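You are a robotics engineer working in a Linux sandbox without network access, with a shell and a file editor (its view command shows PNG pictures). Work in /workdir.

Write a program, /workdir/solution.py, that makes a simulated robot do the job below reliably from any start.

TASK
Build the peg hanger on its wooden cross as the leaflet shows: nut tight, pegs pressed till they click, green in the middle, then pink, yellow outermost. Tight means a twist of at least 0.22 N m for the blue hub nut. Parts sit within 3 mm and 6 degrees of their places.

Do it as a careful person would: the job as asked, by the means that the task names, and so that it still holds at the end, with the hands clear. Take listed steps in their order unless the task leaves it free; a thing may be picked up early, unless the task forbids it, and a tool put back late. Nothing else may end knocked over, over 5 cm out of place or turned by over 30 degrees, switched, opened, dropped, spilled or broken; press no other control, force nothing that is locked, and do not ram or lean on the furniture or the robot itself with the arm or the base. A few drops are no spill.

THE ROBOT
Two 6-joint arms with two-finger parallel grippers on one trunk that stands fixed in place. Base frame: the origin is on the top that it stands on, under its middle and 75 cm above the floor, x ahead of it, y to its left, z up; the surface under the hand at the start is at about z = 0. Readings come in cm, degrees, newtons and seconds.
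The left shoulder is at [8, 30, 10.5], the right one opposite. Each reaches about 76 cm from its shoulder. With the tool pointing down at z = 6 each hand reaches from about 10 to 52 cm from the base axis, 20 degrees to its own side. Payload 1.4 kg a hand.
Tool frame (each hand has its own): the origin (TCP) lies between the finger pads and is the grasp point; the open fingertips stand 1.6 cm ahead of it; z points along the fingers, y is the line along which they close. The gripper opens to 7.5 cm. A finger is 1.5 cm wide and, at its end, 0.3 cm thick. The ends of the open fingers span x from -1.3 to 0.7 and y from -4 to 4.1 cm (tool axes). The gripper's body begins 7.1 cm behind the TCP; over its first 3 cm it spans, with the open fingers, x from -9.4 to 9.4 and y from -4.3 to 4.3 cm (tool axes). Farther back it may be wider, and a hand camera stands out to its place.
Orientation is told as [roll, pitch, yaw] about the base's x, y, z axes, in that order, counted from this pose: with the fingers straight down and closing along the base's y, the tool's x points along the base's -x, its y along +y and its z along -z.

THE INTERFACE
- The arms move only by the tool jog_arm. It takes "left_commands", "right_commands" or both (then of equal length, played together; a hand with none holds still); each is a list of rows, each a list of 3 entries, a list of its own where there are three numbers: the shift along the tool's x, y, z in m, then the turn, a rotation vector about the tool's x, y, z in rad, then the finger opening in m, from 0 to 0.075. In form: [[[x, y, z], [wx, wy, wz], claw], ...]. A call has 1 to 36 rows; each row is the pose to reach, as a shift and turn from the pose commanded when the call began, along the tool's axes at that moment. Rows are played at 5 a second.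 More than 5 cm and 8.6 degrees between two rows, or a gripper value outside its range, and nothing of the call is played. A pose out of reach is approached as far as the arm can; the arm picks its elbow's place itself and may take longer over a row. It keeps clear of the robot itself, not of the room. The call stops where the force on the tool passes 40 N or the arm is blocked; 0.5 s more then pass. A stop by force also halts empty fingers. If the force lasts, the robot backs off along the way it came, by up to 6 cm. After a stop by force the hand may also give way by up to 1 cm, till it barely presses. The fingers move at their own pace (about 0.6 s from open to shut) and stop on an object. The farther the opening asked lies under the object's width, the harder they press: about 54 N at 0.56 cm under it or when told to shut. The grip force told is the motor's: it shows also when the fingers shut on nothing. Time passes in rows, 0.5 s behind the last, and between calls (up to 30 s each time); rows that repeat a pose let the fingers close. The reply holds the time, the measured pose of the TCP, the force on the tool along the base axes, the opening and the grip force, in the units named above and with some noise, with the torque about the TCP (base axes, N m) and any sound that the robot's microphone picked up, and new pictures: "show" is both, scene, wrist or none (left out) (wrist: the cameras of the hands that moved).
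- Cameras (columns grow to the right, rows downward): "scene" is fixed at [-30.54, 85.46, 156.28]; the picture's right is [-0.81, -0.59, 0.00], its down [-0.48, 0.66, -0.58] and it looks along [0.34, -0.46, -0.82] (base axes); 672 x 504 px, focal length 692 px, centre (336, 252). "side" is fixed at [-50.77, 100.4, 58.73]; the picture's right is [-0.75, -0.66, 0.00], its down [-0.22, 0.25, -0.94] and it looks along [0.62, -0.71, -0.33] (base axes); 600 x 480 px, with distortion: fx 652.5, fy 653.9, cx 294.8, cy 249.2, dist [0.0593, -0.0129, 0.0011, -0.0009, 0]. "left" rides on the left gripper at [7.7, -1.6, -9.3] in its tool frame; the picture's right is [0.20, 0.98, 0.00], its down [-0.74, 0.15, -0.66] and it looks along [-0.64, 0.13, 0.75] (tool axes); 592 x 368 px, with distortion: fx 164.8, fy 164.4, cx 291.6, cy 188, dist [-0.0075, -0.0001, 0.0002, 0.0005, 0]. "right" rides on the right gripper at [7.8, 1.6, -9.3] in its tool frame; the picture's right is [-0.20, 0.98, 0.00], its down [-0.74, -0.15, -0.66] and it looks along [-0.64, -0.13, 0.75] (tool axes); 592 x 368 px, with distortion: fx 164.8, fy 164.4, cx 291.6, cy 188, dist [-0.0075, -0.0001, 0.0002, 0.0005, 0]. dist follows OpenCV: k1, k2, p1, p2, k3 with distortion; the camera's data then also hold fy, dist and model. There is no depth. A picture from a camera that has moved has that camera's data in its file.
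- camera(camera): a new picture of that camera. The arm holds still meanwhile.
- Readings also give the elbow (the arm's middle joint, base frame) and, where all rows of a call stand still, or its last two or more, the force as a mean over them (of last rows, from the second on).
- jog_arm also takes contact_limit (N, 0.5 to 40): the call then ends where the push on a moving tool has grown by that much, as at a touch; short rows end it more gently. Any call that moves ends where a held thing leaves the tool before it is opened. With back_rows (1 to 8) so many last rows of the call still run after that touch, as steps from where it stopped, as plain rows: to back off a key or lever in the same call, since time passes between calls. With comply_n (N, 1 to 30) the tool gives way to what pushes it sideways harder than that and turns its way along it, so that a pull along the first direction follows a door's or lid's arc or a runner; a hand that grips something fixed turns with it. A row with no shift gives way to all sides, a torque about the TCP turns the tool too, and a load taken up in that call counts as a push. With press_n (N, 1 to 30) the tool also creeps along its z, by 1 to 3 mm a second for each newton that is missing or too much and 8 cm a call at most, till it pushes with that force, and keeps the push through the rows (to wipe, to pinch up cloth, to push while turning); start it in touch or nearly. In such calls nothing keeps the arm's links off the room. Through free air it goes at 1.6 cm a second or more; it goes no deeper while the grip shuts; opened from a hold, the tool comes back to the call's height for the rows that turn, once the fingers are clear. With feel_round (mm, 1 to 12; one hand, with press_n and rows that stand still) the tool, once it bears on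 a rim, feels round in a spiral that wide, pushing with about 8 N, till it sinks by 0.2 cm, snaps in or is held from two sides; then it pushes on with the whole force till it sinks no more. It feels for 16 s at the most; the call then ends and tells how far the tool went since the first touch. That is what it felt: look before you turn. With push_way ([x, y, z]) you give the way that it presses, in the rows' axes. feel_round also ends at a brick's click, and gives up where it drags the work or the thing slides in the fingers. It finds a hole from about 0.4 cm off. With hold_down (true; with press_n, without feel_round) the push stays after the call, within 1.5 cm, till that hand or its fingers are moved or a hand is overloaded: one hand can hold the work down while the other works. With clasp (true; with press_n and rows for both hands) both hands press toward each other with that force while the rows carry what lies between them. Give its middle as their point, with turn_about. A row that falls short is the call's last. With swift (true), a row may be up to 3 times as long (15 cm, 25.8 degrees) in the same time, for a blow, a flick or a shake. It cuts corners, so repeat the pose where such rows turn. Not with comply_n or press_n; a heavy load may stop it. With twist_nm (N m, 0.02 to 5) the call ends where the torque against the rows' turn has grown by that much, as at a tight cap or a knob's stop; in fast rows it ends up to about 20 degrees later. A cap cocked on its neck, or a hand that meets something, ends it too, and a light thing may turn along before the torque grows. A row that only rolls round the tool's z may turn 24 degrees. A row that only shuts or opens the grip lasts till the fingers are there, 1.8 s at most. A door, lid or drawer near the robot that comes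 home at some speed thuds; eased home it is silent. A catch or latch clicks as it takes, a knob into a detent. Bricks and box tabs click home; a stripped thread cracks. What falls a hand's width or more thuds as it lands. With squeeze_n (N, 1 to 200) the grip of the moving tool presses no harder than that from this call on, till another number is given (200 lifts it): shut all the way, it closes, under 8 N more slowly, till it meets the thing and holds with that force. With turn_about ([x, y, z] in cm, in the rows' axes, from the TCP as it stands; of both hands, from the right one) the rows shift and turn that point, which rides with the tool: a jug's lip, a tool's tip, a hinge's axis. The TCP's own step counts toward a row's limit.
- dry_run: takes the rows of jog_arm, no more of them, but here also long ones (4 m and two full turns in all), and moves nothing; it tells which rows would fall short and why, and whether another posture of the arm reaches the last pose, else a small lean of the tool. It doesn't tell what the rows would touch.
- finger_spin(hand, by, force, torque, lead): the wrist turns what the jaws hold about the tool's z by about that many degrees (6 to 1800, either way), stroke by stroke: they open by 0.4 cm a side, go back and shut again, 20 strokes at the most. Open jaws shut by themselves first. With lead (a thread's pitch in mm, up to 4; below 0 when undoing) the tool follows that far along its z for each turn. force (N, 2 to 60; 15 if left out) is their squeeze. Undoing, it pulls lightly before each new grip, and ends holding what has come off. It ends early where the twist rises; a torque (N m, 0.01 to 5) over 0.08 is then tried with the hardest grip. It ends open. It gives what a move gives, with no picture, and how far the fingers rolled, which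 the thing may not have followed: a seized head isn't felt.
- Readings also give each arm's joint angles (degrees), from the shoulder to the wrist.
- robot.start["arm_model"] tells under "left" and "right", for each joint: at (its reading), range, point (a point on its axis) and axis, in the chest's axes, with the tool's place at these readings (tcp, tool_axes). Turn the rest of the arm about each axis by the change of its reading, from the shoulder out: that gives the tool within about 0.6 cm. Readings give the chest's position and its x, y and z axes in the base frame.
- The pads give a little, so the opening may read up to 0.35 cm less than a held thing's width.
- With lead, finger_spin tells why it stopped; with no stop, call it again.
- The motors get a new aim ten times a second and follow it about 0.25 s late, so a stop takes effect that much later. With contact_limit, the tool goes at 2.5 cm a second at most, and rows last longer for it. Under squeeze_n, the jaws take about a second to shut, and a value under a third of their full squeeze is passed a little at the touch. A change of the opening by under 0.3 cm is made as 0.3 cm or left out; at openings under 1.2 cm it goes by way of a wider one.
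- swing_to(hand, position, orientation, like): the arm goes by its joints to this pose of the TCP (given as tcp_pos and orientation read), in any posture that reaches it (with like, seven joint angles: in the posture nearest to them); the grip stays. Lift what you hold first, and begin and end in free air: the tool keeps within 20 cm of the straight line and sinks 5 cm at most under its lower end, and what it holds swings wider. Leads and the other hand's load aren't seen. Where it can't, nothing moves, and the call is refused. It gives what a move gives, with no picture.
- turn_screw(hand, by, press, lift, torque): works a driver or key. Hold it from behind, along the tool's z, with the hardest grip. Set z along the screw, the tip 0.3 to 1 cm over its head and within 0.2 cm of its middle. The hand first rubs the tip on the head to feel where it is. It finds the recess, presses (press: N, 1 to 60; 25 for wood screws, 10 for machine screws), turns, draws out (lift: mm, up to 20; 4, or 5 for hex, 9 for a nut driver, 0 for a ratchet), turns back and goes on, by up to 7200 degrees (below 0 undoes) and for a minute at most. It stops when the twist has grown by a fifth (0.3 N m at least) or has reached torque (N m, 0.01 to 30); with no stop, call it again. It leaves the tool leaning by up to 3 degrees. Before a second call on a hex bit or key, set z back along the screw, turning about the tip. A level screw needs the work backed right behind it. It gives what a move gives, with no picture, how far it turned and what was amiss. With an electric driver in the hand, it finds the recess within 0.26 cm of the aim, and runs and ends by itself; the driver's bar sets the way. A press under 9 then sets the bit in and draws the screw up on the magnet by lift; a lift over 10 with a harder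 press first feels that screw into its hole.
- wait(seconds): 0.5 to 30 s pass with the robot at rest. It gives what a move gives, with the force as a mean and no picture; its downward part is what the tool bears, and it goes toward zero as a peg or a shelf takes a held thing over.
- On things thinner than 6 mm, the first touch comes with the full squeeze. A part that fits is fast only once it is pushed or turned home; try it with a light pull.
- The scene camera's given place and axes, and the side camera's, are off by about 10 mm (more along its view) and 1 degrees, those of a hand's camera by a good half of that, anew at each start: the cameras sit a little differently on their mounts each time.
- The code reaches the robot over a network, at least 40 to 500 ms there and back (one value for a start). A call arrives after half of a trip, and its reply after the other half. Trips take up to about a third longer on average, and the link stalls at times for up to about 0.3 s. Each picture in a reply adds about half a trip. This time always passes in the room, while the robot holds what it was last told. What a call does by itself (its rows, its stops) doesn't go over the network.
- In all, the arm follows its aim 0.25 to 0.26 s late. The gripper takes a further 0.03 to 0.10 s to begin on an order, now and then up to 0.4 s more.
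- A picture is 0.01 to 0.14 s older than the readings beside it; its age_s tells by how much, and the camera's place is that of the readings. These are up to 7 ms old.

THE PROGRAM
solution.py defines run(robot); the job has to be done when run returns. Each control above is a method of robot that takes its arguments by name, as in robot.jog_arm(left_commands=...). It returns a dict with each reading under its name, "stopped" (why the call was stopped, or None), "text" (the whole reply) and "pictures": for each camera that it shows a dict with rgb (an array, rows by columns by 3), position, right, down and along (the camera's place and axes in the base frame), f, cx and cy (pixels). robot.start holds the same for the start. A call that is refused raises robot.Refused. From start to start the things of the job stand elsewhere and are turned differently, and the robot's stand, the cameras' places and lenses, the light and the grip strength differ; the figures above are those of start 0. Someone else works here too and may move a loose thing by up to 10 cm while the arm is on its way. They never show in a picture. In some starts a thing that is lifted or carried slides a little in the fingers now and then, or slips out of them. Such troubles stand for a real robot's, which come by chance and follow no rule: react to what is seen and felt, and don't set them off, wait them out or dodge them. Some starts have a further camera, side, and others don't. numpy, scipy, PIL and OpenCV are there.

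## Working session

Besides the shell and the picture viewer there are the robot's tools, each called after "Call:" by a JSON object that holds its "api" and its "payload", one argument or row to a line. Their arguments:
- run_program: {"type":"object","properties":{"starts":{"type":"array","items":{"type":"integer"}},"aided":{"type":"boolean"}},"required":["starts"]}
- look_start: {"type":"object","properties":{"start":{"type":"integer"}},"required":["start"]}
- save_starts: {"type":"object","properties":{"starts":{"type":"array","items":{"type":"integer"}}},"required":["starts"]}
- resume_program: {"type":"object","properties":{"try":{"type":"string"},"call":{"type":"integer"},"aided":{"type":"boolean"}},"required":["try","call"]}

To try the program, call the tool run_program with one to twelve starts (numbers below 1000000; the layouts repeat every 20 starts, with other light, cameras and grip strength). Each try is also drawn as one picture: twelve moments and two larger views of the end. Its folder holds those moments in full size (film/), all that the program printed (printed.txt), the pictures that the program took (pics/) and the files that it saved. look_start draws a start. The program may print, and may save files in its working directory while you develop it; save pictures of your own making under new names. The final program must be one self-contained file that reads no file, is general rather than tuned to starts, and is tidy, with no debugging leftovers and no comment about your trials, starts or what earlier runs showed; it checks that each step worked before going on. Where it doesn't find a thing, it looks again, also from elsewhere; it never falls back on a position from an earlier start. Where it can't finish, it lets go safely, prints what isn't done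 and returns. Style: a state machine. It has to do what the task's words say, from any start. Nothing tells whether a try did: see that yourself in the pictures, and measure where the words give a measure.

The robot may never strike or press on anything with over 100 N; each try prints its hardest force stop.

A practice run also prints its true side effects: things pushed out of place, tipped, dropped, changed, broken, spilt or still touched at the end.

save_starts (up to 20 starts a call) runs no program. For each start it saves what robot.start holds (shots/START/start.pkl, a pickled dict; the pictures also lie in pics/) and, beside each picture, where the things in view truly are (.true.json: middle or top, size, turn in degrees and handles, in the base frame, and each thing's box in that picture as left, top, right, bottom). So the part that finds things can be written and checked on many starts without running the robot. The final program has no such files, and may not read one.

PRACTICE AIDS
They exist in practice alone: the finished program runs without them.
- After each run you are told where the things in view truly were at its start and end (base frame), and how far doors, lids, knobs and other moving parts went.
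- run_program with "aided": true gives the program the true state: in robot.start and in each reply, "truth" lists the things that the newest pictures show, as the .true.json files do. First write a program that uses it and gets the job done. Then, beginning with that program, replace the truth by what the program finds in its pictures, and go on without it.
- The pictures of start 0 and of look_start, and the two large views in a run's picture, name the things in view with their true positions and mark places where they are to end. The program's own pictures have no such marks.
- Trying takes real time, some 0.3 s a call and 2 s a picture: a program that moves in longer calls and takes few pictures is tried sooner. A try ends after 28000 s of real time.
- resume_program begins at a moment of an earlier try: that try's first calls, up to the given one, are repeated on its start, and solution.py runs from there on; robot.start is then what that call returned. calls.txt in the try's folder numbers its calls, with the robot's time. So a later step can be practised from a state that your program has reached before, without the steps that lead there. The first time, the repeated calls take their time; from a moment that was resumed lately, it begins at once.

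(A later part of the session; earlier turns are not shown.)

```bash
cd /workdir; cat dev/log.py dev/mock.py dev/build.py dev/dv.py dev/lg.py
```

```text
# ===== development only =====
import pickle as _pk, time as _time, os as _os
np.set_printoptions(precision=2,suppress=True,linewidth=170)
_K={k.name:k for k in [HUB_KIND,ARM_KIND,NUT_KIND,*PEG_KINDS.values()]}
_G={'log':None,'builder':None}
def _dump(cell):
    ix=lambda p:None if p is None or p not in cell.parts else cell.parts.index(p)
    return dict(parts=[(p.kind.name,p.place) for p in cell.parts],seats=[(ix(s.part),s.failures) for s in cell.seats],
      hands=[{**{k:v for k,v in vars(h).items() if k not in('cell','shot','side_views')},'part':ix(h.part),'calibration':None if h.calibration is None else dict(vars(h.calibration))} for h in cell.hands])
def _restore(st,readings):
    cell=Cell.__new__(Cell); cell.readings=readings; cell.clicks=0
    cell.parts=[Part(_K[n],p) for n,p in st['parts']]; cell.hub=cell.parts[0]; cell.seats=leaflet(Seat(HUB_KIND,None,pose(),cell.hub)); cell.hands=[]
    for s,(i,f) in zip(cell.seats,st['seats']): s.part=None if i is None else cell.parts[i]; s.failures=f
    for d in st['hands']:
        h=Hand.__new__(Hand); vars(h).update(d); h.cell=cell; h.shot=None; cell.hands.append(h)
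        h.part=None if d['part'] is None else cell.parts[d['part']]
        if d['calibration'] is not None:
            h.calibration=Calibration.__new__(Calibration); vars(h.calibration).update(d['calibration'])
    return cell
class _Log:
    def __init__(s,robot):
        s._r=robot; s.start=robot.start; s.Refused=robot.Refused; s.n=0; s.fresh=robot.start.get('truth') or []; s.t=0
        s._f=open('log.pkl','wb'); _pk.dump(('start',{},robot.start),s._f)
        s.hub=np.array([[*x['centre'][:2],0] for x in s.fresh if x['name']=='blue hanger hub'] or [[0,0,0]])[0]
    def note(s,kind,data):
        _pk.dump((kind,data,None),s._f); s._f.flush()
    def __getattr__(s,name):
        f=getattr(s._r,name)
        def call(**kw):
            r=f(**kw); s.n+=1; s.t=r.get('time',s.t)
            if r.get('truth'): s.fresh=r['truth']
            _pk.dump((name,kw,r),s._f); s._f.flush()
            if r.get('heard') or r.get('stopped') or 'out of reach' in r['text']: print('    !',s.n,r.get('heard'),r.get('stopped'),'OUT OF REACH' if 'out of reach' in r['text'] else '')
            return r
        return call
def tw(a):
    x=to_twist(a); return '%s %s'%(x[:3].round(2),np.degrees(x[3:]).round(1))
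def truth_of(kind,place):
    L=_G['log']; c=apply(place,{'white arm':(4.75,0,1),'blue nut':(0,0,1.5),'hub':(0,0,5.9)}.get(kind.name,(0,0,3.1)))
    est='%s y%.1f t%.1f'%(c,heading(place[:,0]),angle(place[:3,2],EZ))
    T=[x for x in L.fresh if 'size' in x and all(w in x['name'] for w in kind.name.split()) and (kind is not HUB_KIND or 'nut' not in x['name'])]
    if not T: return est
    x=min(T,key=lambda x:np.linalg.norm(x['centre']-L.hub-c))
    return est+' | off %s y%s t%s'%(c-(x['centre']-L.hub),x['yaw'],x['tilt'])
def _wrap(cls,name,after,before=None):
    f=getattr(cls,name)
    def g(*a,**k):
        if before: before(*a,**k)
        r=f(*a,**k); after(r,*a,**k); return r
    setattr(cls,name,g)
def _hooks():
    def state(name):
        def before(b):
            L=_G['log']; L.note('state',(L.n,name,_dump(b.cell))); p=b.plan
            print('%s n=%d t=%.0f cpu=%.0f'%(name.upper(),L.n,L.t,_time.process_time()),'' if name not in('fetch','set_down','align') else '%s %s cost %.1f %s grasp %s lean %.0f/%.0f open %.1f end %s'%(p.hand.side,p.part.kind.name,p.cost,'seat' if p.seat else 'DETOUR',p.grasp[:3,3],angle((p.part.place@p.grasp)[:3,2],-EZ),angle((p.end@p.grasp)[:3,2],-EZ),p.opening,p.end[:3,3]),flush=True)
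        def after(r,b):
            if name in('survey','finish'):
                for p in b.cell.parts:
                    s=[s for s in b.cell.seats if s.part is p]
                    if name=='survey' and not s and b.surveyed[0]>0 and 'peg' in p.kind.name and p.place[1,3]<-17 and p.place[2,2]>.99: continue
                    print('     ',p.kind.name,truth_of(p.kind,p.place),'seat '+tw(inverse(s[0].place())@nearest_alike(p.kind,p.place,s[0].place())) if s else '')
        _wrap(Builder,name,after,before)
    for s in State: state(s.name.lower())
    def look(p,h,lost=False):
        L=_G['log']; L.note('look',(L.n,h.side,p.pose,p.balance,p.located,_dump(h.cell)))
        if not p.located or gap(h.bias,pose())[0]>0.25: print('    look',L.n,h.side,'located',p.located,tw(h.bias))
    _wrap(Hand,'look',look)
    def measure(f,cell,part,pics,*a):
        if not f.good or _G.get('verbose') and len(pics)<3: print('    measure',_G['log'].n,part.kind.name,'sup %.2f/%d'%(f.support,f.count),truth_of(part.kind,f.place))
    _wrap(Cell,'measure',measure)
    _wrap(Builder,'sight',lambda r,b:print('    sight',_G['log'].n,tw(r),truth_of(b.plan.part.kind,b.plan.hand.held()),'F',b.plan.hand.reading('contact_force')))
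    def gauge(r,cell,h,pics):
        if max(np.divide(gap(h.grip,_G['grip']),(0.25,2.5)))>1: print('    grip changed',tw(h.grip@inverse(_G['grip'])))
    _wrap(Cell,'gauge',gauge,lambda cell,h,pics:_G.update(grip=h.grip))
    _wrap(Hand,'fingers',lambda r,h,o,s=200:o==0 and print('    shut',_G['log'].n,h.reading('width'),h.reading('gripper_force')))
    def jog(r,h,tws,show=(),**k):
        import inspect
        names=[f.function for f in inspect.stack(0)[:6]]
        if 'push' in names: print('    push',_G['log'].n,'F',h.reading('contact_force'))
        if 'turn' in names or 'twist_nm' in k: print('    turn',_G['log'].n,'yaw %.1f'%heading(h.tool()[:3,1]),'M',h.reading('torque'),'F',h.reading('contact_force'),[(x['centre'][2],x['yaw']) for x in _G['log'].fresh if 'hub' in x['name']])
    _wrap(Hand,'jog',jog)
def run(robot):
    _G['log']=_Log(robot); _hooks()
    b=_G['builder']=Builder(_G['log'])
    if 'experiment' in globals(): experiment(b)
    else: b.run()
    import resource; print('END t=%.0f calls=%d cpu=%.0f rss=%d setbacks=%.1f'%(_G['log'].t,_G['log'].n,_time.process_time(),resource.getrusage(0).ru_maxrss/1024,b.setbacks))
"""kinematic stand-in for the robot: mock.py START (runs solution.py in /tmp/mock)"""
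import sys,os,pickle,json,time
exec(compile(open('/workdir/solution.py').read(),'/workdir/solution.py','exec'))
HUBS={0:(35,4),1:(30,9),2:(30,4),3:(35,9),4:(30,-1),5:(35,9),6:(30,-6),7:(35,-1),8:(35,4),9:(30,14),10:(35,4),11:(35,4),12:(35,14),13:(35,14),14:(30,4),15:(30,-6),16:(35,4),17:(35,4),18:(30,-1),19:(35,4)}
OFF={ARM_KIND:(4.75,0,1),NUT_KIND:(0,0,1.5),HUB_KIND:(0,0,5.9)}
class Mock:
    class Refused(Exception): pass
    def __init__(s,k):
        s.start=pickle.load(open(f'/workdir/shots/{k}/start.pkl','rb')); s.hub=pose((*HUBS[k],0)); s.t=0
        seen={}
        for c in ['scene','left','right']:
            for x in json.load(open(f'/workdir/shots/{k}/pics/000_{c}.true.json'))['things']:
                if 'size' in x: seen[(x['name'],tuple(x['centre']))]=x
        s.parts=[Part(HUB_KIND,pose())]
        for x in seen.values():
            c=np.array(x['centre'])-s.hub[:3,3]; n=x['name']
            if 'arm' in n: s.parts.append(Part(ARM_KIND,pose(c,rot(EZ,x['yaw'])@rot(EX,90*(x['tilt']>60)))@pose((-4.75,0,-1))))
            elif 'nut' in n: s.parts.append(Part(NUT_KIND,pose(c-(0,0,1.5))))
        for (x,y),c in zip(itertools.product((-7.5,-.5,6.5),(-31,-25,-19)),(PINK,YELLOW)*3+(PINK,GREEN,YELLOW)): s.parts.append(Part(PEG_KINDS[c],pose((x,y,1.4),rot(EZ,-90))))
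        s.T={};s.w={};s.mount={};s.held={};s.sh={};s.tq=0;s.heard=None
        for c in('left','right'):
            s.T[c]=pose(s.start[c+'_tcp_pos'],Rotation.from_euler('xyz',s.start[c+'_orientation'],degrees=True).as_matrix()@TOOL_DOWN); s.w[c]=7.5
            s.mount[c]=inverse(s.T[c])@Picture(s.start['pictures'][c]).told; s.held[c]=None; s.sh[c]=pose((6,30 if c=='left' else -30,10.5))
        s.cmd=dict(s.T)
        for c in('left','right'): s.start['pictures'][c]=s.pic(c)
        s.start['truth']=s.truth()
    def truth(s):
        return [dict(name='blue hanger hub' if p.kind is HUB_KIND else 'blue hub nut' if p.kind is NUT_KIND else p.kind.name,size=0,centre=apply(s.hub@p.place,OFF.get(p.kind,(0,0,3.1))).round(2),yaw=round(heading(p.place[:,0])),tilt=round(angle(p.place[:3,2],EZ))) for p in s.parts]
    def pic(s,c):
        d=dict(s.start['pictures'][c]); d['dist']=None; p=Picture(d); p.pose=inverse(s.hub)@s.T[c]@s.mount[c]
        B=[(BOARD,pose()),(ROOM,pose())]+[(q.kind.shape,q.place) for q in s.parts]+[(gripper_shape(s.w[h]),inverse(s.hub)@s.T[h]) for h in s.T]
        px=np.stack(np.meshgrid(np.arange(592.),np.arange(368.)),-1).reshape(-1,2)
        col=p.render(B,px)[1]
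        m=np.vstack([COLOUR_MEAN,[0.15,-0.2,4.45]]); rgb=np.exp(np.c_[m[:,0],0*m[:,0],m[:,1]]); rgb=rgb/rgb.mean(1,keepdims=True)*np.exp(m[:,2:])-6
        d['rgb']=cv2.GaussianBlur(rgb[col].reshape(368,592,3),None,0.7).clip(0,255).astype(np.uint8); return d
    def reply(s,show=(),text='',stopped=None):
        r={k:v for k,v in s.start.items() if k not in('pictures','arm_model','truth')}; r.update(time=round(s.t,1),text=text,stopped=stopped,pictures={c:s.pic(c) for c in show},truth=s.truth(),heard=s.heard); s.heard=None
        for c in s.T:
            r[c+'_tcp_pos']=s.T[c][:3,3].round(2).tolist(); r[c+'_orientation']=Rotation.from_matrix(s.T[c][:3,:3]@TOOL_DOWN).as_euler('xyz',degrees=True).round(1).tolist(); r[c+'_width']=s.w[c]; r[c+'_gripper_force']=54*(s.held[c] is not None); r[c+'_torque']=[0,0,s.tq]
        return r
    def jog_arm(s,show='none',**kw):
        moved=[]; text=''; stopped=None
        for c in s.T:
            rows=kw.get(c+'_commands')
            if not rows: continue
            moved.append(c); T0=last=s.cmd[c]; assert len(rows)<=36; n=len(rows)
            for d,w,o in rows:
                T=T0@from_twist(np.r_[np.array(d)*100,w]); g=gap(last,T); last=T
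                if g[0]>5*(1+2*kw.get('swift',0)) or g[1]>8.6*(1+2*kw.get('swift',0)): raise s.Refused(str(g))
                if leeway(joints_for(inverse(s.sh[c])@T))<-1: text='out of reach'; print('OUT OF REACH',joints_for(inverse(s.sh[c])@T)); break
                s.cmd[c]=T; tool=inverse(s.hub)@T; H=s.held[c]
                if H is not None:
                    q,grip,width=H; P=tool@grip; r=np.hypot(*P[:2,3])
                    if q.kind is NUT_KIND and r<1.5 and P[2,3]<10.5 and q.place[2,3]<10.55:
                        a=wrap(heading(P[:,0])-heading(q.place[:,0])); z=q.place[2,3]+a/360*.2; q.place=pose((0,0,z),rot(EZ,heading(P[:,0]))); s.T[c]=s.hub@q.place@inverse(grip)
                        s.tq=max(0,(9.4-z)*1800*0.015) if a<0 else 0 if a>0 else s.tq
                        if 'twist_nm' in kw and s.tq>kw['twist_nm']: stopped='the torque grew'; s.cmd[c]=s.T[c]; break
                    else:
                        floor=None if r>13 or P[2,3]<6 or q.place[2,3]<8 else 8.3 if q.kind is ARM_KIND else 10.5 if q.kind is NUT_KIND else 11.5 if r<1.5 else 9.4
                        if floor and P[2,3]<floor-0.01 and (q.kind is not NUT_KIND or r<1.5):
                            if 'peg' in q.kind.name and floor-P[2,3]>2 and not hasattr(q,'snap'): q.snap=1; s.heard='snap'
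                            q.place=shifted(q.place,(floor-q.place[2,3])*EZ) if floor-P[2,3]>0.25 else shifted(P,(floor-P[2,3])*EZ); s.T[c]=s.hub@q.place@inverse(grip)
                        else: q.place=P; s.T[c]=T
                    if o*100>width:
                        s.held[c]=None; s.T[c]=T
                        if q.place[2,3]<5: q.place=pose((*q.place[:2,3],0.8),rot(EZ,heading(q.place[:,0])))
                else:
                    s.T[c]=T
                    if o==0 and s.w[c]>0:
                        for q in s.parts[1:]:
                            if Obstacles(q.kind.hull).distance(apply(inverse(q.place)@tool,[(0,0,1.)]))[0]<0.2:
                                y=np.abs(q.place[:3,:3].T@tool[:3,1]); s.held[c]=(q,inverse(tool)@q.place,1.2 if q.kind is ARM_KIND else 3.35 if q.kind is NUT_KIND else 1.25)
                s.w[c]=s.held[c][2] if s.held[c] else o*100
        s.t+=0.6+0.2*n
        return s.reply(moved if show=='wrist' else (),text,stopped)
if __name__=='__main__':
    os.makedirs('/tmp/mock/'+sys.argv[1],exist_ok=True); os.chdir('/tmp/mock/'+sys.argv[1]); t=time.time(); m=Mock(int(sys.argv[1])); run(m); print('robot s',m.t,'real',time.time()-t)
"""build.py [final | EXP...]: src (+ log + experiment) -> solution.py"""
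import sys,glob
s='\n\n\n'.join(open(f).read().rstrip() for f in sorted(glob.glob('/workdir/src/*.py')))+'\n'
if sys.argv[1:]!=['final']:
    s+=open('/workdir/dev/log.py').read()+''.join(open(a).read() for a in sys.argv[1:])
open('/workdir/solution.py','w').write(s); compile(s,'solution.py','exec'); print(len(s.split('\n')),'lines')
import glob,sys,pickle,json
sys.path.insert(0,'/workdir/dev'); sys.path.insert(0,'/workdir')
for _f in sorted(glob.glob('/workdir/src/*.py')):
    exec(compile(open(_f).read(),_f,'exec'))
import lg
np.set_printoptions(precision=2,suppress=True,linewidth=170)
def draw(pic,bodies,which=None,k=2,reach=0,gain=1.3,box=None):
    im=cv2.resize((pic.rgb[...,::-1]*gain).clip(0,255).astype(np.uint8),None,fx=k,fy=k,interpolation=cv2.INTER_CUBIC)
    for i in (range(len(bodies)) if which is None else which):
        ids,px,n,a,b=pic.outline(bodies,i,2)
        for p in px: cv2.circle(im,tuple(int(round(((v+.5)*k-.5)*8)) for v in p),5,(0,0,255),-1,cv2.LINE_AA,3)
        if reach:
            ids,px,n,w=pic.match(bodies,i,reach)
            for p in px[w>0]: cv2.circle(im,tuple(int(round(((v+.5)*k-.5)*8)) for v in p),6,(0,255,0),-1,cv2.LINE_AA,3)
    if box: im=im[int(box[1]*k):int(box[3]*k),int(box[0]*k):int(box[2]*k)]
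    return np.ascontiguousarray(im[::-1,::-1]) if pic.size[1]==368 else im
def sheet(ims,cols,path='/workdir/v/a.png'):
    h=max(i.shape[0] for i in ims); w=max(i.shape[1] for i in ims)
    ims=[cv2.copyMakeBorder(i,0,h-i.shape[0],0,w-i.shape[1],0) for i in ims]
    while len(ims)%cols: ims.append(ims[0]*0)
    cv2.imwrite(path,np.vstack([np.hstack(ims[i:i+cols]) for i in range(0,len(ims),cols)]))
def tool_read(rd,side):
    return pose(rd[side+'_tcp_pos'],Rotation.from_euler('xyz',rd[side+'_orientation'],degrees=True).as_matrix()@TOOL_DOWN)
_STATE=None
exec(open('/workdir/dev/log.py').read())
def looks(run):
    """{call: (cell, hand, picture)} of a logged run"""
    out={}; raw={}; rd=None; log=lg.load(run)
    for name,kw,r in log:
        if r is not None:
            if 'left_tcp_pos' in r: rd=r
            raw.update(r.get('pictures') or {}); truth=r.get('truth')
        elif name=='look':
            n,side,P,bal,st=kw; cell=Cell.__new__(Cell); cell.readings=rd; _restore(cell,st); cell.truth=truth
            h=cell.hands[side=='right']; p=Picture(raw[side],bal); p.pose=P; p.tool=h.tool(); p.hands=cell.grippers(); p.raw=raw[side]
            out[n if n not in out else n+0.5]=(cell,h,p)
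    return out
def allbodies(cell): return cell.bodies()+[b for h in cell.hands for b in h.bodies(h.tool())]
import pickle,glob
def load(run):
    if isinstance(run,int): run=glob.glob('/workdir/runs/%03d_*'%run)[0]
    f=open(run+'/log.pkl','rb'); out=[]
    while True:
        try: out.append(pickle.load(f))
        except Exception: break
    return out
def shots(log,cams=('left','right')):
    """(call index, cam, picture, last readings)"""
    out=[]; rd=None; n=-1
    for name,kw,r in log:
        if r is None: continue
        n+=1
        if 'left_tcp_pos' in r: rd=r
        for c,p in (r.get('pictures') or {}).items():
            if c in cams: out.append((n,c,p,rd))
    return out
```

```bash
cd /workdir; export OMP_NUM_THREADS=1; python dev/build.py; (timeout 560 python dev/mock.py 0 > /tmp/m0.txt 2>&1 &) ; timeout 560 python dev/mock.py 12 > /tmp/m12.txt 2>&1; cut -c1-200 /tmp/m0.txt | head -90; tail -5 /tmp/m12.txt
```

```text
1932 lines
LOCATE n=0 t=0 cpu=3 
SURVEY n=3 t=6 cpu=14 
      hub [ 0.  -0.   5.9] y0.0 t0.0 | off [ 0. -0.  0.] y0 t0 
      white arm [ 9.4  18.46  2.4 ] y169.9 t8.4 | off [0.   0.06 0.  ] y170 t0 
      white arm [ 3.21 26.99  2.69] y0.0 t0.3 | off [ 0.01 -0.01 -0.01] y0 t0 
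      white arm [-6.8  20.8   1.78] y97.0 t0.6 | off [ 0.   -0.   -0.02] y97 t0 
      white arm [-11.5   32.98   1.8 ] y17.1 t0.6 | off [-0.   -0.02 -0.  ] y17 t0 
      blue nut [ 4.2  41.79  1.51] y31.6 t0.2 | off [-0.   -0.01  0.01] y0 t0 
      green peg [  6.51 -25.     4.49] y-90.5 t0.4 | off [ 0.01 -0.   -0.01] y-90 t0 
      pink peg [ -7.5  -18.99   4.5 ] y-89.0 t0.1 | off [ 0.    0.01 -0.  ] y-90 t0 
      pink peg [ -0.5  -25.     4.49] y89.7 t0.4 | off [ 0.    0.   -0.01] y-90 t0 
      pink peg [ -7.5  -30.99   4.51] y90.3 t0.5 | off [-0.    0.01  0.01] y-90 t0 
      pink peg [  6.5  -31.     4.53] y-87.9 t0.8 | off [0.   0.   0.03] y-90 t0 
      yellow peg [  6.5 -19.    4.5] y89.9 t0.4 | off [-0.  0.  0.] y-90 t0 
      yellow peg [ -0.51 -30.99   4.53] y-90.1 t0.3 | off [-0.01  0.01  0.03] y-90 t0 
      yellow peg [ -7.5  -24.99   4.49] y90.5 t0.3 | off [-0.    0.01 -0.01] y-90 t0 
      yellow peg [ -0.49 -18.99   4.51] y91.1 t0.5 | off [0.01 0.01 0.01] y-90 t0 
CHOOSE n=9 t=22 cpu=45 
FETCH n=9 t=22 cpu=46 left white arm cost 1.3 seat grasp [3.11 0.   1.71] lean 12/12 open 3.4 end [ 2.4 -0.   8.3]
    measure 11 white arm sup 1.00/15 [-6.79 20.8   1.79] y97.1 t0.6 | off [ 0.01 -0.   -0.01] y97 t0
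    shut 14 1.2 54
CARRY n=16 t=35 cpu=50 
    sight 17 [-0.06 -0.01  3.98] [-0.2  0.1  0.1] [ 7.09 -0.01 13.27] y0.1 t0.2 | off [ 0.    0.   -0.01] y0 t0 F [-0.3, 0.1, -0.9]
ALIGN n=17 t=38 cpu=54 left white arm cost 0.8 seat grasp [ 3.14 -0.    1.66] lean 12/12 open 3.4 end [ 2.4 -0.   8.3]
    sight 20 [ 0.  -0.   1.4] [-0.2  0.   0.1] [ 7.15  0.01 10.7 ] y0.1 t0.2 | off [ 0.    0.01 -0.01] y0 t0 F [-0.3, 0.1, -0.9]
PRESS n=20 t=41 cpu=57 
    push 22 F [-0.3, 0.1, -0.9]
    push 23 F [-0.3, 0.1, -0.9]
    sight 24 [-0.01 -0.01  0.03] [-0.8  0.  -0.1] [ 7.14 -0.01  9.32] y-0.1 t0.8 | off [-0.01 -0.    0.02] y0 t0 F [-0.3, 0.1, -0.9]
CHOOSE n=28 t=50 cpu=63 
FETCH n=28 t=50 cpu=65 left white arm cost 1.1 seat grasp [ 3.53 -0.    1.74] lean 9/4 open 3.4 end [0.   2.39 8.3 ]
    shut 33 1.2 54
CARRY n=35 t=64 cpu=68 
    sight 36 [ 0.02 -0.02  3.96] [-1.3 -0.7 -0.1] [ 0.    7.15 13.32] y89.9 t1.5 | off [ 0.01 -0.01 -0.04] y90 t3 F [-0.3, 0.1, -0.9]
ALIGN n=36 t=67 cpu=71 left white arm cost 0.6 seat grasp [ 3.53 -0.03  1.62] lean 7/5 open 3.4 end [0.   2.39 8.3 ]
    sight 39 [-0.   -0.    1.42] [-0.8 -0.1  0. ] [-0.01  7.14 10.72] y90.0 t0.8 | off [-0.   -0.01 -0.02] y90 t1 F [-0.3, 0.1, -0.9]
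PRESS n=39 t=70 cpu=75 
    push 41 F [-0.3, 0.1, -0.9]
    push 42 F [-0.3, 0.1, -0.9]
    sight 43 [-0.01  0.01  0.01] [-0.3 -0.2 -0. ] [0.   7.15 9.32] y90.0 t0.3 | off [-0.01 -0.   -0.  ] y90 t0 F [-0.3, 0.1, -0.9]
CHOOSE n=47 t=80 cpu=82 
FETCH n=47 t=80 cpu=82 left white arm cost 3.8 seat grasp [5.7  0.   2.02] lean 16/16 open 3.4 end [ 0.01 -2.4   8.3 ]
    shut 52 1.2 54
CARRY n=54 t=93 cpu=86 
    sight 55 [-0.01  0.02  3.96] [0.4 0.1 0.1] [ 0.02 -7.13 13.26] y-89.9 t0.4 | off [ 0.   -0.01 -0.  ] y-90 t0 F [-0.3, 0.1, -0.9]
ALIGN n=55 t=97 cpu=89 left white arm cost 0.9 seat grasp [5.71 0.01 1.95] lean 16/16 open 3.4 end [ 0.  -2.4  8.3]
    sight 58 [0.02 0.   1.4 ] [ 0.  -0.1  0. ] [ 0.01 -7.16 10.71] y-90.0 t0.1 | off [-0.   -0.02  0.  ] y-90 t0 F [-0.3, 0.1, -0.9]
PRESS n=58 t=100 cpu=92 
    push 60 F [-0.3, 0.1, -0.9]
    push 61 F [-0.3, 0.1, -0.9]
    sight 62 [-0. -0.  0.] [0.2 0.1 0. ] [ 0.   -7.14  9.3 ] y-90.0 t0.2 | off [ 0.   -0.01 -0.  ] y-90 t0 F [-0.3, 0.1, -0.9]
CHOOSE n=66 t=110 cpu=98 
FETCH n=66 t=110 cpu=99 left white arm cost 1.7 seat grasp [ 3.4  -0.    2.05] lean 4/4 open 3.4 end [-2.4   0.01  8.3 ]
    shut 70 1.2 54
CARRY n=72 t=118 cpu=102 
    sight 73 [ 0.01 -0.01  3.93] [-0.2 -0.1  0. ] [-7.16 -0.   13.24] y-180.0 t0.2 | off [ 0.   -0.    0.01] y-180 t0 F [-0.3, 0.1, -0.9]
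ALIGN n=73 t=122 cpu=105 left white arm cost 0.5 seat grasp [ 3.4  -0.01  2.02] lean 4/4 open 3.4 end [-2.39 -0.    8.31]
    sight 76 [-0.01  0.    1.4 ] [-0. -0.  0.] [-7.15 -0.   10.71] y-180.0 t0.0 | off [ 0.01 -0.    0.01] y-180 t0 F [-0.3, 0.1, -0.9]
PRESS n=76 t=125 cpu=108 
    push 78 F [-0.3, 0.1, -0.9]
    push 79 F [-0.3, 0.1, -0.9]
    sight 80 [-0.01  0.01 -0.  ] [-0.1 -0.1  0. ] [-7.15  0.    9.31] y-180.0 t0.1 | off [0.01 0.   0.02] y-180 t0 F [-0.3, 0.1, -0.9]
CHOOSE n=84 t=135 cpu=115 
SURVEY n=84 t=135 cpu=115 
      hub [ 0.   -0.    5.91] y-0.0 t0.0 | off [ 0.   -0.    0.01] y0 t0 
      white arm [0.18 7.15 9.31] y88.0 t0.2 | off [ 0.01  0.   -0.01] y88 t0 seat [ 0.01 -0.02 -0.  ] [-0.2 -0.1 -2. ]
      white arm [ 7.15 -0.17  9.31] y-2.0 t0.1 | off [ 0.   -0.    0.01] y-2 t0 seat [ 0.01 -0.   -0.  ] [-0. -0. -2.]
      white arm [-7.16  0.17  9.3 ] y178.0 t0.1 | off [-0.    0.    0.01] y178 t0 seat [ 0.02 -0.01 -0.01] [ 0.1  0.1 -2. ]
      white arm [-0.16 -7.13  9.3 ] y-92.0 t0.1 | off [ 0.01  0.   -0.  ] y-92 t0 seat [-0.02  0.   -0.01] [ 0.1  0.  -2. ]
      blue nut [ 4.21 41.8   1.49] y31.5 t0.2 | off [ 0.01  0.   -0.01] y0 t0 
CHOOSE n=90 t=151 cpu=127 
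FETCH n=90 t=151 cpu=128 left blue nut cost 1.3 seat grasp [-0.27  0.1   2.36] lean 12/12 open 5.6 end [ 0.   -0.   10.51]
    shut 95 3.35 54
CARRY n=97 t=161 cpu=131 
    sight 98 [ 0.06 -0.03  3.06] [ 0.2 -0.4  0.1] [ 0.03 -0.05 15.06] y-19.9 t0.4 | off [ 0.   -0.01  0.  ] y-52 t0 F [-0.3, 0.1, -0.9]
ALIGN n=98 t=165 cpu=134 left blue nut cost 0.8 seat grasp [-0.28  0.12  2.39] lean 12/12 open 5.6 end [-0.   -0.   10.51]
    sight 101 [-0.   -0.    0.59] [-0.   0.   0.1] [ 0.   0.  12.6] y-19.9 t0.0 | off [ 0.   -0.01 -0.  ] y-52 t0 F [-0.3, 0.1, -0.9]
PRESS n=101 t=168 cpu=137 
    push 103 F [-0.3, 0.1, -0.9]
    push 104 F [-0.3, 0.1, -0.9]
    sight 105 [-0.01 -0.   -0.  ] [0.1 0.1 0. ] [ 0. -0. 12.] y-20.0 t0.2 | off [ 0. -0. -0.] y-52 t0 F [-0.3, 0.1, -0.9]
CHOOSE n=108 t=175 cpu=144 
SCREW n=108 t=175 cpu=144 
    shut 112 3.35 54
    turn 113 yaw -12.0 M [0, 0, 0] F [-0.3, 0.1, -0.9] [(np.float64(5.9), 0), (np.float64(11.92), 161)]
    turn 114 yaw -40.0 M [0, 0, 0] F [-0.3, 0.1, -0.9] [(np.float64(5.9), 0), (np.float64(11.9), 133)]
SCREW n=116 t=191 cpu=148 
    shut 120 3.35 54
    turn 121 yaw -12.0 M [0, 0, 0] F [-0.3, 0.1, -0.9] [(np.float64(5.9), 0), (np.float64(11.82), -14)]
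    turn 122 yaw -40.0 M [0, 0, 0] F [-0.3, 0.1, -0.9] [(np.float64(5.9), 0), (np.float64(11.81), -42)]
    r=f(*a,**k); after(r,*a,**k); return r
  File "/workdir/solution.py", line 1837, in finish
    undone += ['the nut is not tight'] * (self.twist < TWIST)
              ~~~~~~~~~~~~~~~~~~~~~~~~~^~~~~~~~~~~~~~~~~~~~~~
TypeError: can't multiply sequence by non-int of type 'numpy.bool'
```

```bash
cd /workdir; grep -v "sight\|push\|shut\|^      " /tmp/m0.txt | cut -c1-170 | sed -n '30,200p' | awk '!/^    turn/ || NR%4==0' | head -120
```

```text
PRESS n=101 t=168 cpu=137 
CHOOSE n=108 t=175 cpu=144 
SCREW n=108 t=175 cpu=144 
    turn 113 yaw -12.0 M [0, 0, 0] F [-0.3, 0.1, -0.9] [(np.float64(5.9), 0), (np.float64(11.92), 161)]
SCREW n=116 t=191 cpu=148 
    turn 122 yaw -40.0 M [0, 0, 0] F [-0.3, 0.1, -0.9] [(np.float64(5.9), 0), (np.float64(11.81), -42)]
SCREW n=124 t=208 cpu=151 
SCREW n=131 t=225 cpu=155 
SCREW n=138 t=238 cpu=158 
    turn 143 yaw -5.0 M [0, 0, 0] F [-0.3, 0.1, -0.9] [(np.float64(5.9), 0), (np.float64(11.52), 167)]
SCREW n=145 t=251 cpu=161 
    turn 151 yaw -47.0 M [0, 0, 0] F [-0.3, 0.1, -0.9] [(np.float64(5.9), 0), (np.float64(11.39), -64)]
SCREW n=152 t=264 cpu=164 
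SCREW n=159 t=277 cpu=167 
SCREW n=166 t=290 cpu=170 
    turn 171 yaw 2.0 M [0, 0, 0] F [-0.3, 0.1, -0.9] [(np.float64(5.9), 0), (np.float64(11.09), 103)]
SCREW n=173 t=304 cpu=174 
    turn 179 yaw -54.0 M [0, 0, 0] F [-0.3, 0.1, -0.9] [(np.float64(5.9), 0), (np.float64(10.94), -163)]
SCREW n=180 t=317 cpu=177 
    ! 185 None the torque grew 
TIGHTEN n=186 t=328 cpu=180 
    turn 193 yaw 90.5 M [0, 0, np.float64(0.2631628190859381)] F [-0.3, 0.1, -0.9] [(np.float64(5.9), 0), (np.float64(10.89), 110)]
    turn 197 yaw 82.5 M [0, 0, np.float64(0.3831626426163979)] F [-0.3, 0.1, -0.9] [(np.float64(5.9), 0), (np.float64(10.89), 102)]
    turn 202 yaw 81.3 M [0, 0, 0] F [-0.3, 0.1, -0.9] [(np.float64(5.9), 0), (np.float64(10.89), 101)]
CHOOSE n=208 t=350 cpu=193 
SURVEY n=208 t=350 cpu=193 
CHOOSE n=214 t=366 cpu=205 
FETCH n=214 t=366 cpu=206 right green peg cost 2.0 seat grasp [ 0.51 -0.    4.04] lean 20/20 open 3.5 end [-0.    0.   11.48]
CARRY n=221 t=379 cpu=209 
ALIGN n=222 t=382 cpu=213 right green peg cost 1.2 seat grasp [0.52 0.01 4.02] lean 20/21 open 3.5 end [-0.02  0.04 11.42]
    measure 225 blue nut sup 1.00/1 [-0.03  0.03 10.73] y-20.2 t0.0 | off [-0.03  0.03 -0.16] y104 t0
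PRESS n=225 t=385 cpu=216 
    ! 227 snap None 
    measure 231 green peg sup 0.40/5 [ 0.    0.07 14.18] y-109.8 t0.4 | off [ 0.02  0.04 -0.42] y-110 t0
CHOOSE n=231 t=393 cpu=219 
FETCH n=231 t=393 cpu=223 left pink peg cost 1.9 seat grasp [-0.51  0.    4.04] lean 20/20 open 3.5 end [ 6.77 -0.16  9.41]
    measure 233 yellow peg sup 1.00/3 [ -0.48 -30.95   4.46] y-89.8 t0.1 | off [ 0.02  0.05 -0.04] y-90 t0
CARRY n=238 t=406 cpu=227 
ALIGN n=239 t=410 cpu=230 left pink peg cost 1.0 seat grasp [-0.53 -0.    4.05] lean 21/21 open 3.5 end [ 6.8  -0.16  9.4 ]
PRESS n=242 t=413 cpu=233 
    ! 244 snap None 
CHOOSE n=248 t=421 cpu=236 
FETCH n=248 t=421 cpu=238 right pink peg cost 2.4 seat grasp [-0.54  0.    3.97] lean 28/28 open 3.5 end [0.16 6.77 9.42]
CARRY n=255 t=432 cpu=241 
ALIGN n=256 t=436 cpu=245 right pink peg cost 1.3 seat grasp [-0.57  0.    3.96] lean 28/28 open 3.5 end [0.17 6.8  9.42]
PRESS n=259 t=439 cpu=248 
    ! 261 snap None 
CHOOSE n=265 t=447 cpu=251 
FETCH n=265 t=447 cpu=252 right pink peg cost 1.6 seat grasp [-0.47  0.    4.11] lean 12/12 open 3.5 end [-0.15 -6.76  9.4 ]
    measure 267 yellow peg sup 0.00/0 [ -0.52 -19.04   4.5 ] y90.1 t0.3 | off [-0.02 -0.04  0.  ] y-90 t0
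CARRY n=272 t=458 cpu=255 
ALIGN n=273 t=460 cpu=258 right pink peg cost 1.0 seat grasp [-0.43 -0.    4.1 ] lean 12/12 open 3.5 end [-0.15 -6.77  9.41]
PRESS n=276 t=463 cpu=261 
    ! 278 snap None 
CHOOSE n=282 t=471 cpu=264 
FETCH n=282 t=471 cpu=265 right pink peg cost 2.1 seat grasp [ 0.49 -0.    4.07] lean 16/16 open 3.5 end [-6.81  0.16  9.4 ]
CARRY n=289 t=482 cpu=268 
ALIGN n=290 t=487 cpu=271 right pink peg cost 1.3 seat grasp [0.46 0.   4.04] lean 16/16 open 3.5 end [-6.8   0.15  9.39]
PRESS n=293 t=490 cpu=275 
    ! 295 snap None 
CHOOSE n=299 t=498 cpu=278 
FETCH n=299 t=498 cpu=284 left yellow peg cost 3.2 seat grasp [ 0.54 -0.    5.37] lean 28/28 open 3.5 end [11.79 -0.36  9.41]
CARRY n=306 t=512 cpu=288 
ALIGN n=307 t=516 cpu=291 left yellow peg cost 1.3 seat grasp [ 0.52 -0.01  5.36] lean 28/28 open 3.5 end [11.79 -0.33  9.41]
PRESS n=310 t=519 cpu=293 
    ! 312 snap None 
CHOOSE n=316 t=527 cpu=296 
FETCH n=316 t=527 cpu=300 left yellow peg cost 2.9 seat grasp [ 0.56 -0.    3.89] lean 36/36 open 3.5 end [ 0.33 11.8   9.45]
CARRY n=323 t=539 cpu=304 
ALIGN n=324 t=543 cpu=307 left yellow peg cost 1.5 seat grasp [ 0.55 -0.01  3.87] lean 37/36 open 3.5 end [ 0.32 11.77  9.45]
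PRESS n=327 t=546 cpu=310 
CARRY n=337 t=561 cpu=313 
ALIGN n=338 t=562 cpu=316 left yellow peg cost 1.5 seat grasp [ 0.54 -0.01  3.87] lean 37/36 open 3.5 end [ 0.33 11.77  9.45]
PRESS n=341 t=565 cpu=319 
CARRY n=351 t=580 cpu=322 
ALIGN n=352 t=581 cpu=325 left yellow peg cost 1.5 seat grasp [ 0.54 -0.01  3.88] lean 37/36 open 3.5 end [ 0.33 11.78  9.44]
PRESS n=355 t=584 cpu=328 
CARRY n=365 t=598 cpu=331 
ALIGN n=366 t=600 cpu=334 left yellow peg cost 1.5 seat grasp [ 0.55 -0.01  3.87] lean 37/36 open 3.5 end [ 0.33 11.78  9.44]
PRESS n=369 t=603 cpu=337 
CARRY n=379 t=617 cpu=340 
ALIGN n=380 t=618 cpu=343 left yellow peg cost 1.5 seat grasp [ 0.55 -0.01  3.87] lean 37/36 open 3.5 end [ 0.33 11.78  9.44]
PRESS n=383 t=621 cpu=346 
CARRY n=393 t=636 cpu=349 
ALIGN n=394 t=637 cpu=352 left yellow peg cost 1.5 seat grasp [ 0.54 -0.01  3.88] lean 37/36 open 3.5 end [ 0.33 11.77  9.43]
PRESS n=397 t=640 cpu=355 
    measure 401 white arm sup 1.00/3 [0.17 7.12 9.22] y88.0 t0.3 | off [-0.   -0.03 -0.1 ] y88 t0
    ! 402 snap None 
    measure 406 yellow peg sup 0.00/0 [ 0.32 11.76 12.16] y88.0 t0.3 | off [ 0.31 -0.29 -0.34] y-92 t3
CHOOSE n=406 t=652 cpu=361 
FETCH n=406 t=652 cpu=363 right yellow peg cost 1.4 seat grasp [-0.45  0.    4.14] lean 8/8 open 3.5 end [ -0.33 -11.76   9.42]
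    measure 408 yellow peg sup 0.00/0 [ -0.5  -30.99   4.51] y-89.6 t0.4 | off [0.   0.01 0.01] y-90 t0
CARRY n=413 t=666 cpu=366 
ALIGN n=414 t=668 cpu=369 right yellow peg cost 1.0 seat grasp [-0.45 -0.    4.14] lean 8/8 open 3.5 end [ -0.34 -11.76   9.4 ]
PRESS n=417 t=671 cpu=373 
```

```bash
cd /workdir; grep -v "sight\|push\|shut\|^      \|^    turn" /tmp/m12.txt | cut -c1-170 | grep -v "^CHOOSE\|^CARRY\|^PRESS\|^ALIGN" | head -70
```

```text
LOCATE n=0 t=0 cpu=3 
SURVEY n=3 t=6 cpu=14 
FETCH n=9 t=22 cpu=47 left white arm cost 1.0 seat grasp [3.27 0.   1.74] lean 4/4 open 3.4 end [ 2.41 -0.    8.3 ]
FETCH n=28 t=51 cpu=65 left white arm cost 0.6 seat grasp [3.35 0.   1.75] lean 0/0 open 3.4 end [0.   2.39 8.29]
FETCH n=48 t=82 cpu=82 left white arm cost 1.7 seat grasp [3.5  0.   2.05] lean 1/0 open 3.4 end [ 0.01 -2.4   8.3 ]
FETCH: the right hand finds no clear way
RECOVER n=48 t=82 cpu=83 
SURVEY n=48 t=82 cpu=83 
FETCH n=54 t=100 cpu=95 left white arm cost 1.7 seat grasp [3.5  0.   2.05] lean 1/0 open 3.4 end [-0.  -2.4  8.3]
FETCH n=73 t=128 cpu=111 left white arm cost 1.5 seat grasp [ 3.4  -0.    2.05] lean 4/4 open 3.4 end [-2.41 -0.    8.3 ]
FETCH: the right hand finds no clear way
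RECOVER n=73 t=128 cpu=113 
SURVEY n=73 t=128 cpu=113 
FETCH n=79 t=147 cpu=124 left white arm cost 1.4 seat grasp [3.3  0.   2.05] lean 1/0 open 3.4 end [-2.4 -0.   8.3]
SURVEY n=98 t=175 cpu=139 
FETCH n=104 t=192 cpu=151 left blue nut cost 0.8 seat grasp [-0.05 -0.02  2.4 ] lean 0/0 open 5.6 end [ 0.01  0.   10.51]
SCREW n=123 t=220 cpu=166 
SCREW n=132 t=241 cpu=170 
SCREW n=140 t=262 cpu=173 
SCREW n=147 t=282 cpu=176 
SCREW n=154 t=296 cpu=179 
SCREW n=161 t=311 cpu=183 
SCREW n=168 t=325 cpu=186 
SCREW n=175 t=340 cpu=188 
SCREW n=182 t=354 cpu=191 
    ! 187 None the torque grew 
TIGHTEN n=188 t=365 cpu=194 
SURVEY n=206 t=384 cpu=207 
    measure 212 blue nut sup 0.73/15 [ 0.    0.02 10.88] y-160.1 t0.0 | off [ 0.    0.02 -0.01] y-28 t0
FETCH n=212 t=400 cpu=219 left green peg cost 2.4 seat grasp [ 0.54 -0.    3.97] lean 28/28 open 3.5 end [ 0.    0.01 11.48]
    measure 221 blue nut sup 1.00/2 [-0.   -0.01 10.89] y-160.1 t0.0 | off [-0.   -0.01 -0.  ] y-28 t0
    measure 224 blue nut sup 1.00/5 [ 0.02 -0.   10.9 ] y-160.1 t0.0 | off [ 0.02 -0.    0.01] y-28 t0
    measure 228 blue nut sup 1.00/13 [-0.01 -0.01 10.89] y-160.1 t0.0 | off [-0.01 -0.01 -0.  ] y-28 t0
    ! 230 snap None 
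FETCH n=234 t=436 cpu=239 left pink peg cost 1.7 seat grasp [ 0.49 -0.    4.07] lean 16/16 open 3.5 end [ 6.81 -0.16  9.4 ]
    ! 247 snap None 
FETCH n=251 t=462 cpu=254 left pink peg cost 1.2 seat grasp [-0.4  0.   4.2] lean 0/0 open 3.5 end [0.16 6.78 9.41]
    measure 253 yellow peg sup 0.00/0 [ -0.51 -30.97   4.53] y89.9 t0.4 | off [-0.01  0.03  0.03] y-90 t0
    look 260 right located False [0. 0. 0.] [0. 0. 0.]
    look 263 right located False [0. 0. 0.] [0. 0. 0.]
    look 267 right located False [0. 0. 0.] [0. 0. 0.]
    ! 268 snap None 
    look 272 right located False [0. 0. 0.] [0. 0. 0.]
FETCH n=272 t=498 cpu=267 right pink peg cost 2.1 seat grasp [-0.53  0.    4.  ] lean 24/24 open 3.5 end [-0.14 -6.79  9.4 ]
    ! 285 snap None 
FETCH n=289 t=525 cpu=280 left pink peg cost 1.8 seat grasp [-0.51  0.    4.04] lean 21/20 open 3.5 end [-6.78  0.15  9.4 ]
    measure 291 yellow peg sup 0.00/0 [ -0.52 -18.97   4.48] y-89.6 t0.3 | off [-0.02  0.03 -0.02] y-90 t0
    ! 305 snap None 
FETCH n=309 t=561 cpu=299 left yellow peg cost 1.9 seat grasp [ 0.51 -0.    4.04] lean 20/20 open 3.5 end [11.8  -0.35  9.39]
    ! 322 snap None 
FETCH n=326 t=590 cpu=312 left yellow peg cost 1.7 seat grasp [-0.45  0.    4.14] lean 8/8 open 3.5 end [ 0.32 11.77  9.41]
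    look 334 right located False [0. 0. 0.] [0. 0. 0.]
    look 337 right located False [0. 0. 0.] [0. 0. 0.]
    look 341 right located False [0. 0. 0.] [0. 0. 0.]
    ! 342 snap None 
    look 346 right located False [0. 0. 0.] [0. 0. 0.]
FETCH n=346 t=623 cpu=326 right yellow peg cost 1.8 seat grasp [-0.49  0.    4.07] lean 15/16 open 3.5 end [ -0.31 -11.79   9.41]
    ! 362 snap None 
FETCH n=366 t=654 cpu=343 left yellow peg cost 2.9 seat grasp [-0.43  0.    4.87] lean 4/4 open 3.5 end [-11.78   0.33   9.4 ]
    ! 382 snap None 
SURVEY n=386 t=686 cpu=359 
    measure 392 hub sup 1.00/1 [0.02 0.02 5.82] y0.0 t0.0 | off [ 0.02  0.02 -0.08] y0 t0
    measure 392 blue nut sup 1.00/5 [ 0.01  0.01 10.87] y-160.1 t0.0 | off [ 0.01  0.01 -0.02] y-28 t0
    measure 392 green peg sup 0.00/0 [-0.01  0.03 14.44] y110.1 t0.3 | off [-0.01  0.03 -0.16] y-70 t0
FINISH n=392 t=705 cpu=371 
Traceback (most recent call last):
  File "/workdir/dev/mock.py", line 77, in <module>
    os.makedirs('/tmp/mock/'+sys.argv[1],exist_ok=True); os.chdir('/tmp/mock/'+sys.argv[1]); t=time.time(); m=Mock(int(sys.argv[1])); run(m); print('robot s',m.t,'real',t
  File "/workdir/solution.py", line 1930, in run
    else: b.run()
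```

```bash
cd /workdir; grep -n -A22 "^ALIGN n=324" /tmp/m0.txt | cut -c1-190; grep -A25 "^SURVEY n=386" /tmp/m12.txt | cut -c1-190
```

```text
226:ALIGN n=324 t=543 cpu=307 left yellow peg cost 1.5 seat grasp [ 0.55 -0.01  3.87] lean 37/36 open 3.5 end [ 0.32 11.77  9.45]
227-    sight 327 [0.   0.   1.41] [-0.  -0.2  0.1] [ 0.31 11.75 13.95] y88.3 t0.5 | off [-0.01 -0.01  0.  ] y-92 t1 F [-0.3, 0.1, -0.9]
228-PRESS n=327 t=546 cpu=310 
229-    push 329 F [-0.3, 0.1, -0.9]
230-    push 330 F [-0.3, 0.1, -0.9]
231-    sight 331 [ 0.   -0.   -0.04] [-0.1  0.3  0.2] [ 0.32 11.77 12.51] y88.2 t0.3 | off [-0.   -0.    0.01] y-92 t0 F [-0.3, 0.1, -0.9]
232-    push 332 F [-0.3, 0.1, -0.9]
233-    push 333 F [-0.3, 0.1, -0.9]
234-    push 334 F [-0.3, 0.1, -0.9]
235-    push 335 F [-0.3, 0.1, -0.9]
236-    push 336 F [-0.3, 0.1, -0.9]
237-CARRY n=337 t=561 cpu=313 
238-    sight 338 [ 0.01 -0.01  3.89] [ 0.1 -0.1 -0.1] [ 0.32 11.75 16.44] y88.0 t0.4 | off [-0. -0. -0.] y-92 t1 F [-0.3, 0.1, -0.9]
239-ALIGN n=338 t=562 cpu=316 left yellow peg cost 1.5 seat grasp [ 0.54 -0.01  3.87] lean 37/36 open 3.5 end [ 0.33 11.77  9.45]
240-    sight 341 [-0.02 -0.    1.39] [0.  0.2 0. ] [ 0.31 11.75 13.94] y88.2 t0.2 | off [-0.01 -0.01 -0.  ] y-92 t0 F [-0.3, 0.1, -0.9]
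241-PRESS n=341 t=565 cpu=319 
242-    push 343 F [-0.3, 0.1, -0.9]
243-    push 344 F [-0.3, 0.1, -0.9]
244-    sight 345 [ 0.01 -0.01 -0.04] [-0.  -0.2  0.3] [ 0.32 11.76 12.5 ] y88.4 t0.5 | off [-0.   -0.01  0.  ] y-92 t1 F [-0.3, 0.1, -0.9]
245-    push 346 F [-0.3, 0.1, -0.9]
246-    push 347 F [-0.3, 0.1, -0.9]
247-    push 348 F [-0.3, 0.1, -0.9]
248-    push 349 F [-0.3, 0.1, -0.9]
SURVEY n=386 t=686 cpu=359 
    measure 392 hub sup 1.00/1 [0.02 0.02 5.82] y0.0 t0.0 | off [ 0.02  0.02 -0.08] y0 t0
    measure 392 blue nut sup 1.00/5 [ 0.01  0.01 10.87] y-160.1 t0.0 | off [ 0.01  0.01 -0.02] y-28 t0
    measure 392 green peg sup 0.00/0 [-0.01  0.03 14.44] y110.1 t0.3 | off [-0.01  0.03 -0.16] y-70 t0
      hub [0.01 0.01 5.88] y0.0 t0.0 | off [ 0.01  0.01 -0.02] y0 t0 
      white arm [-0.14 -7.15  9.3 ] y-92.0 t0.1 | off [ 0.01  0.   -0.  ] y-92 t0 seat [0.02 0.01 0.04] [-0.1  0.  -2. ]
      white arm [ 7.16 -0.17  9.3 ] y-2.0 t0.2 | off [-0.  0.  0.] y-2 t0 seat [-0.   -0.01  0.04] [ 0.2  0.  -2. ]
      white arm [0.17 7.13 9.31] y88.0 t0.3 | off [-0.   -0.01 -0.  ] y88 t0 seat [-0.03  0.    0.04] [-0.4 -0.1 -2. ]
      white arm [-7.13  0.17  9.3 ] y178.0 t0.3 | off [0.02 0.   0.  ] y178 t0 seat [-0.    0.01  0.04] [ 0.3 -0.  -2. ]
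      blue nut [ 0.    0.01 10.88] y-160.0 t0.0 | off [ 0.    0.01 -0.01] y-28 t0 seat [-0.01 -0.01 -1.05] [ 0.  0. -0.]
      green peg [-0.01  0.03 14.54] y109.9 t0.3 | off [-0.01  0.03 -0.06] y-70 t0 seat [-0.01 -0.02  0.  ] [-0.2 -0.2 -0.2]
      pink peg [ 0.14  6.75 12.5 ] y88.3 t0.1 | off [ 0.01 -0.01 -0.  ] y88 t0 seat [-0.02  0.02 -0.01] [ 0.3 -0.   0.3]
      pink peg [ 6.81 -0.16 12.49] y178.0 t0.2 | off [-0.    0.   -0.01] y-2 t0 seat [-0.01 -0.01 -0.01] [-0.4  0.1 -0.1]
      pink peg [-6.79  0.17 12.5 ] y-2.0 t0.7 | off [ 0. -0.  0.] y-2 t1 seat [0.04 0.01 0.  ] [-0.  -0.6 -0.1]
      pink peg [-0.14 -6.79 12.51] y87.7 t0.2 | off [ 0.   -0.    0.01] y-92 t0 seat [-0.   -0.01  0.01] [-0.  -0.1 -0.3]
      yellow peg [11.81 -0.32 12.5 ] y178.5 t0.5 | off [ 0.    0.01 -0.  ] y-2 t0 seat [-0.02  0.   -0.01] [-0.2  0.4  0.5]
      yellow peg [ 0.31 11.82 12.49] y-92.6 t0.3 | off [ 0.01  0.   -0.01] y-93 t0 seat [ 0.03  0.02 -0.02] [ 0.2  0.3 -0.6]
      yellow peg [-11.78   0.33  12.51] y-3.5 t0.7 | off [0.01 0.   0.01] y-4 t1 seat [0.02 0.03 0.01] [ 0.3 -0.3 -1.5]
      yellow peg [ -0.3  -11.78  12.51] y88.1 t0.3 | off [0.01 0.01 0.01] y-92 t0 seat [-0.01 -0.01  0.01] [-0.2 -0.1  0.1]
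CHOOSE n=392 t=705 cpu=371 
FINISH n=392 t=705 cpu=371 
Traceback (most recent call last):
  File "/workdir/dev/mock.py", line 77, in <module>
    os.makedirs('/tmp/mock/'+sys.argv[1],exist_ok=True); os.chdir('/tmp/mock/'+sys.argv[1]); t=time.time(); m=Mock(int(sys.argv[1])); run(m); print('robot s',m.t,'real',time.time()-t)
                                                                                                                                      ~~~^^^
  File "/workdir/solution.py", line 1930, in run
```

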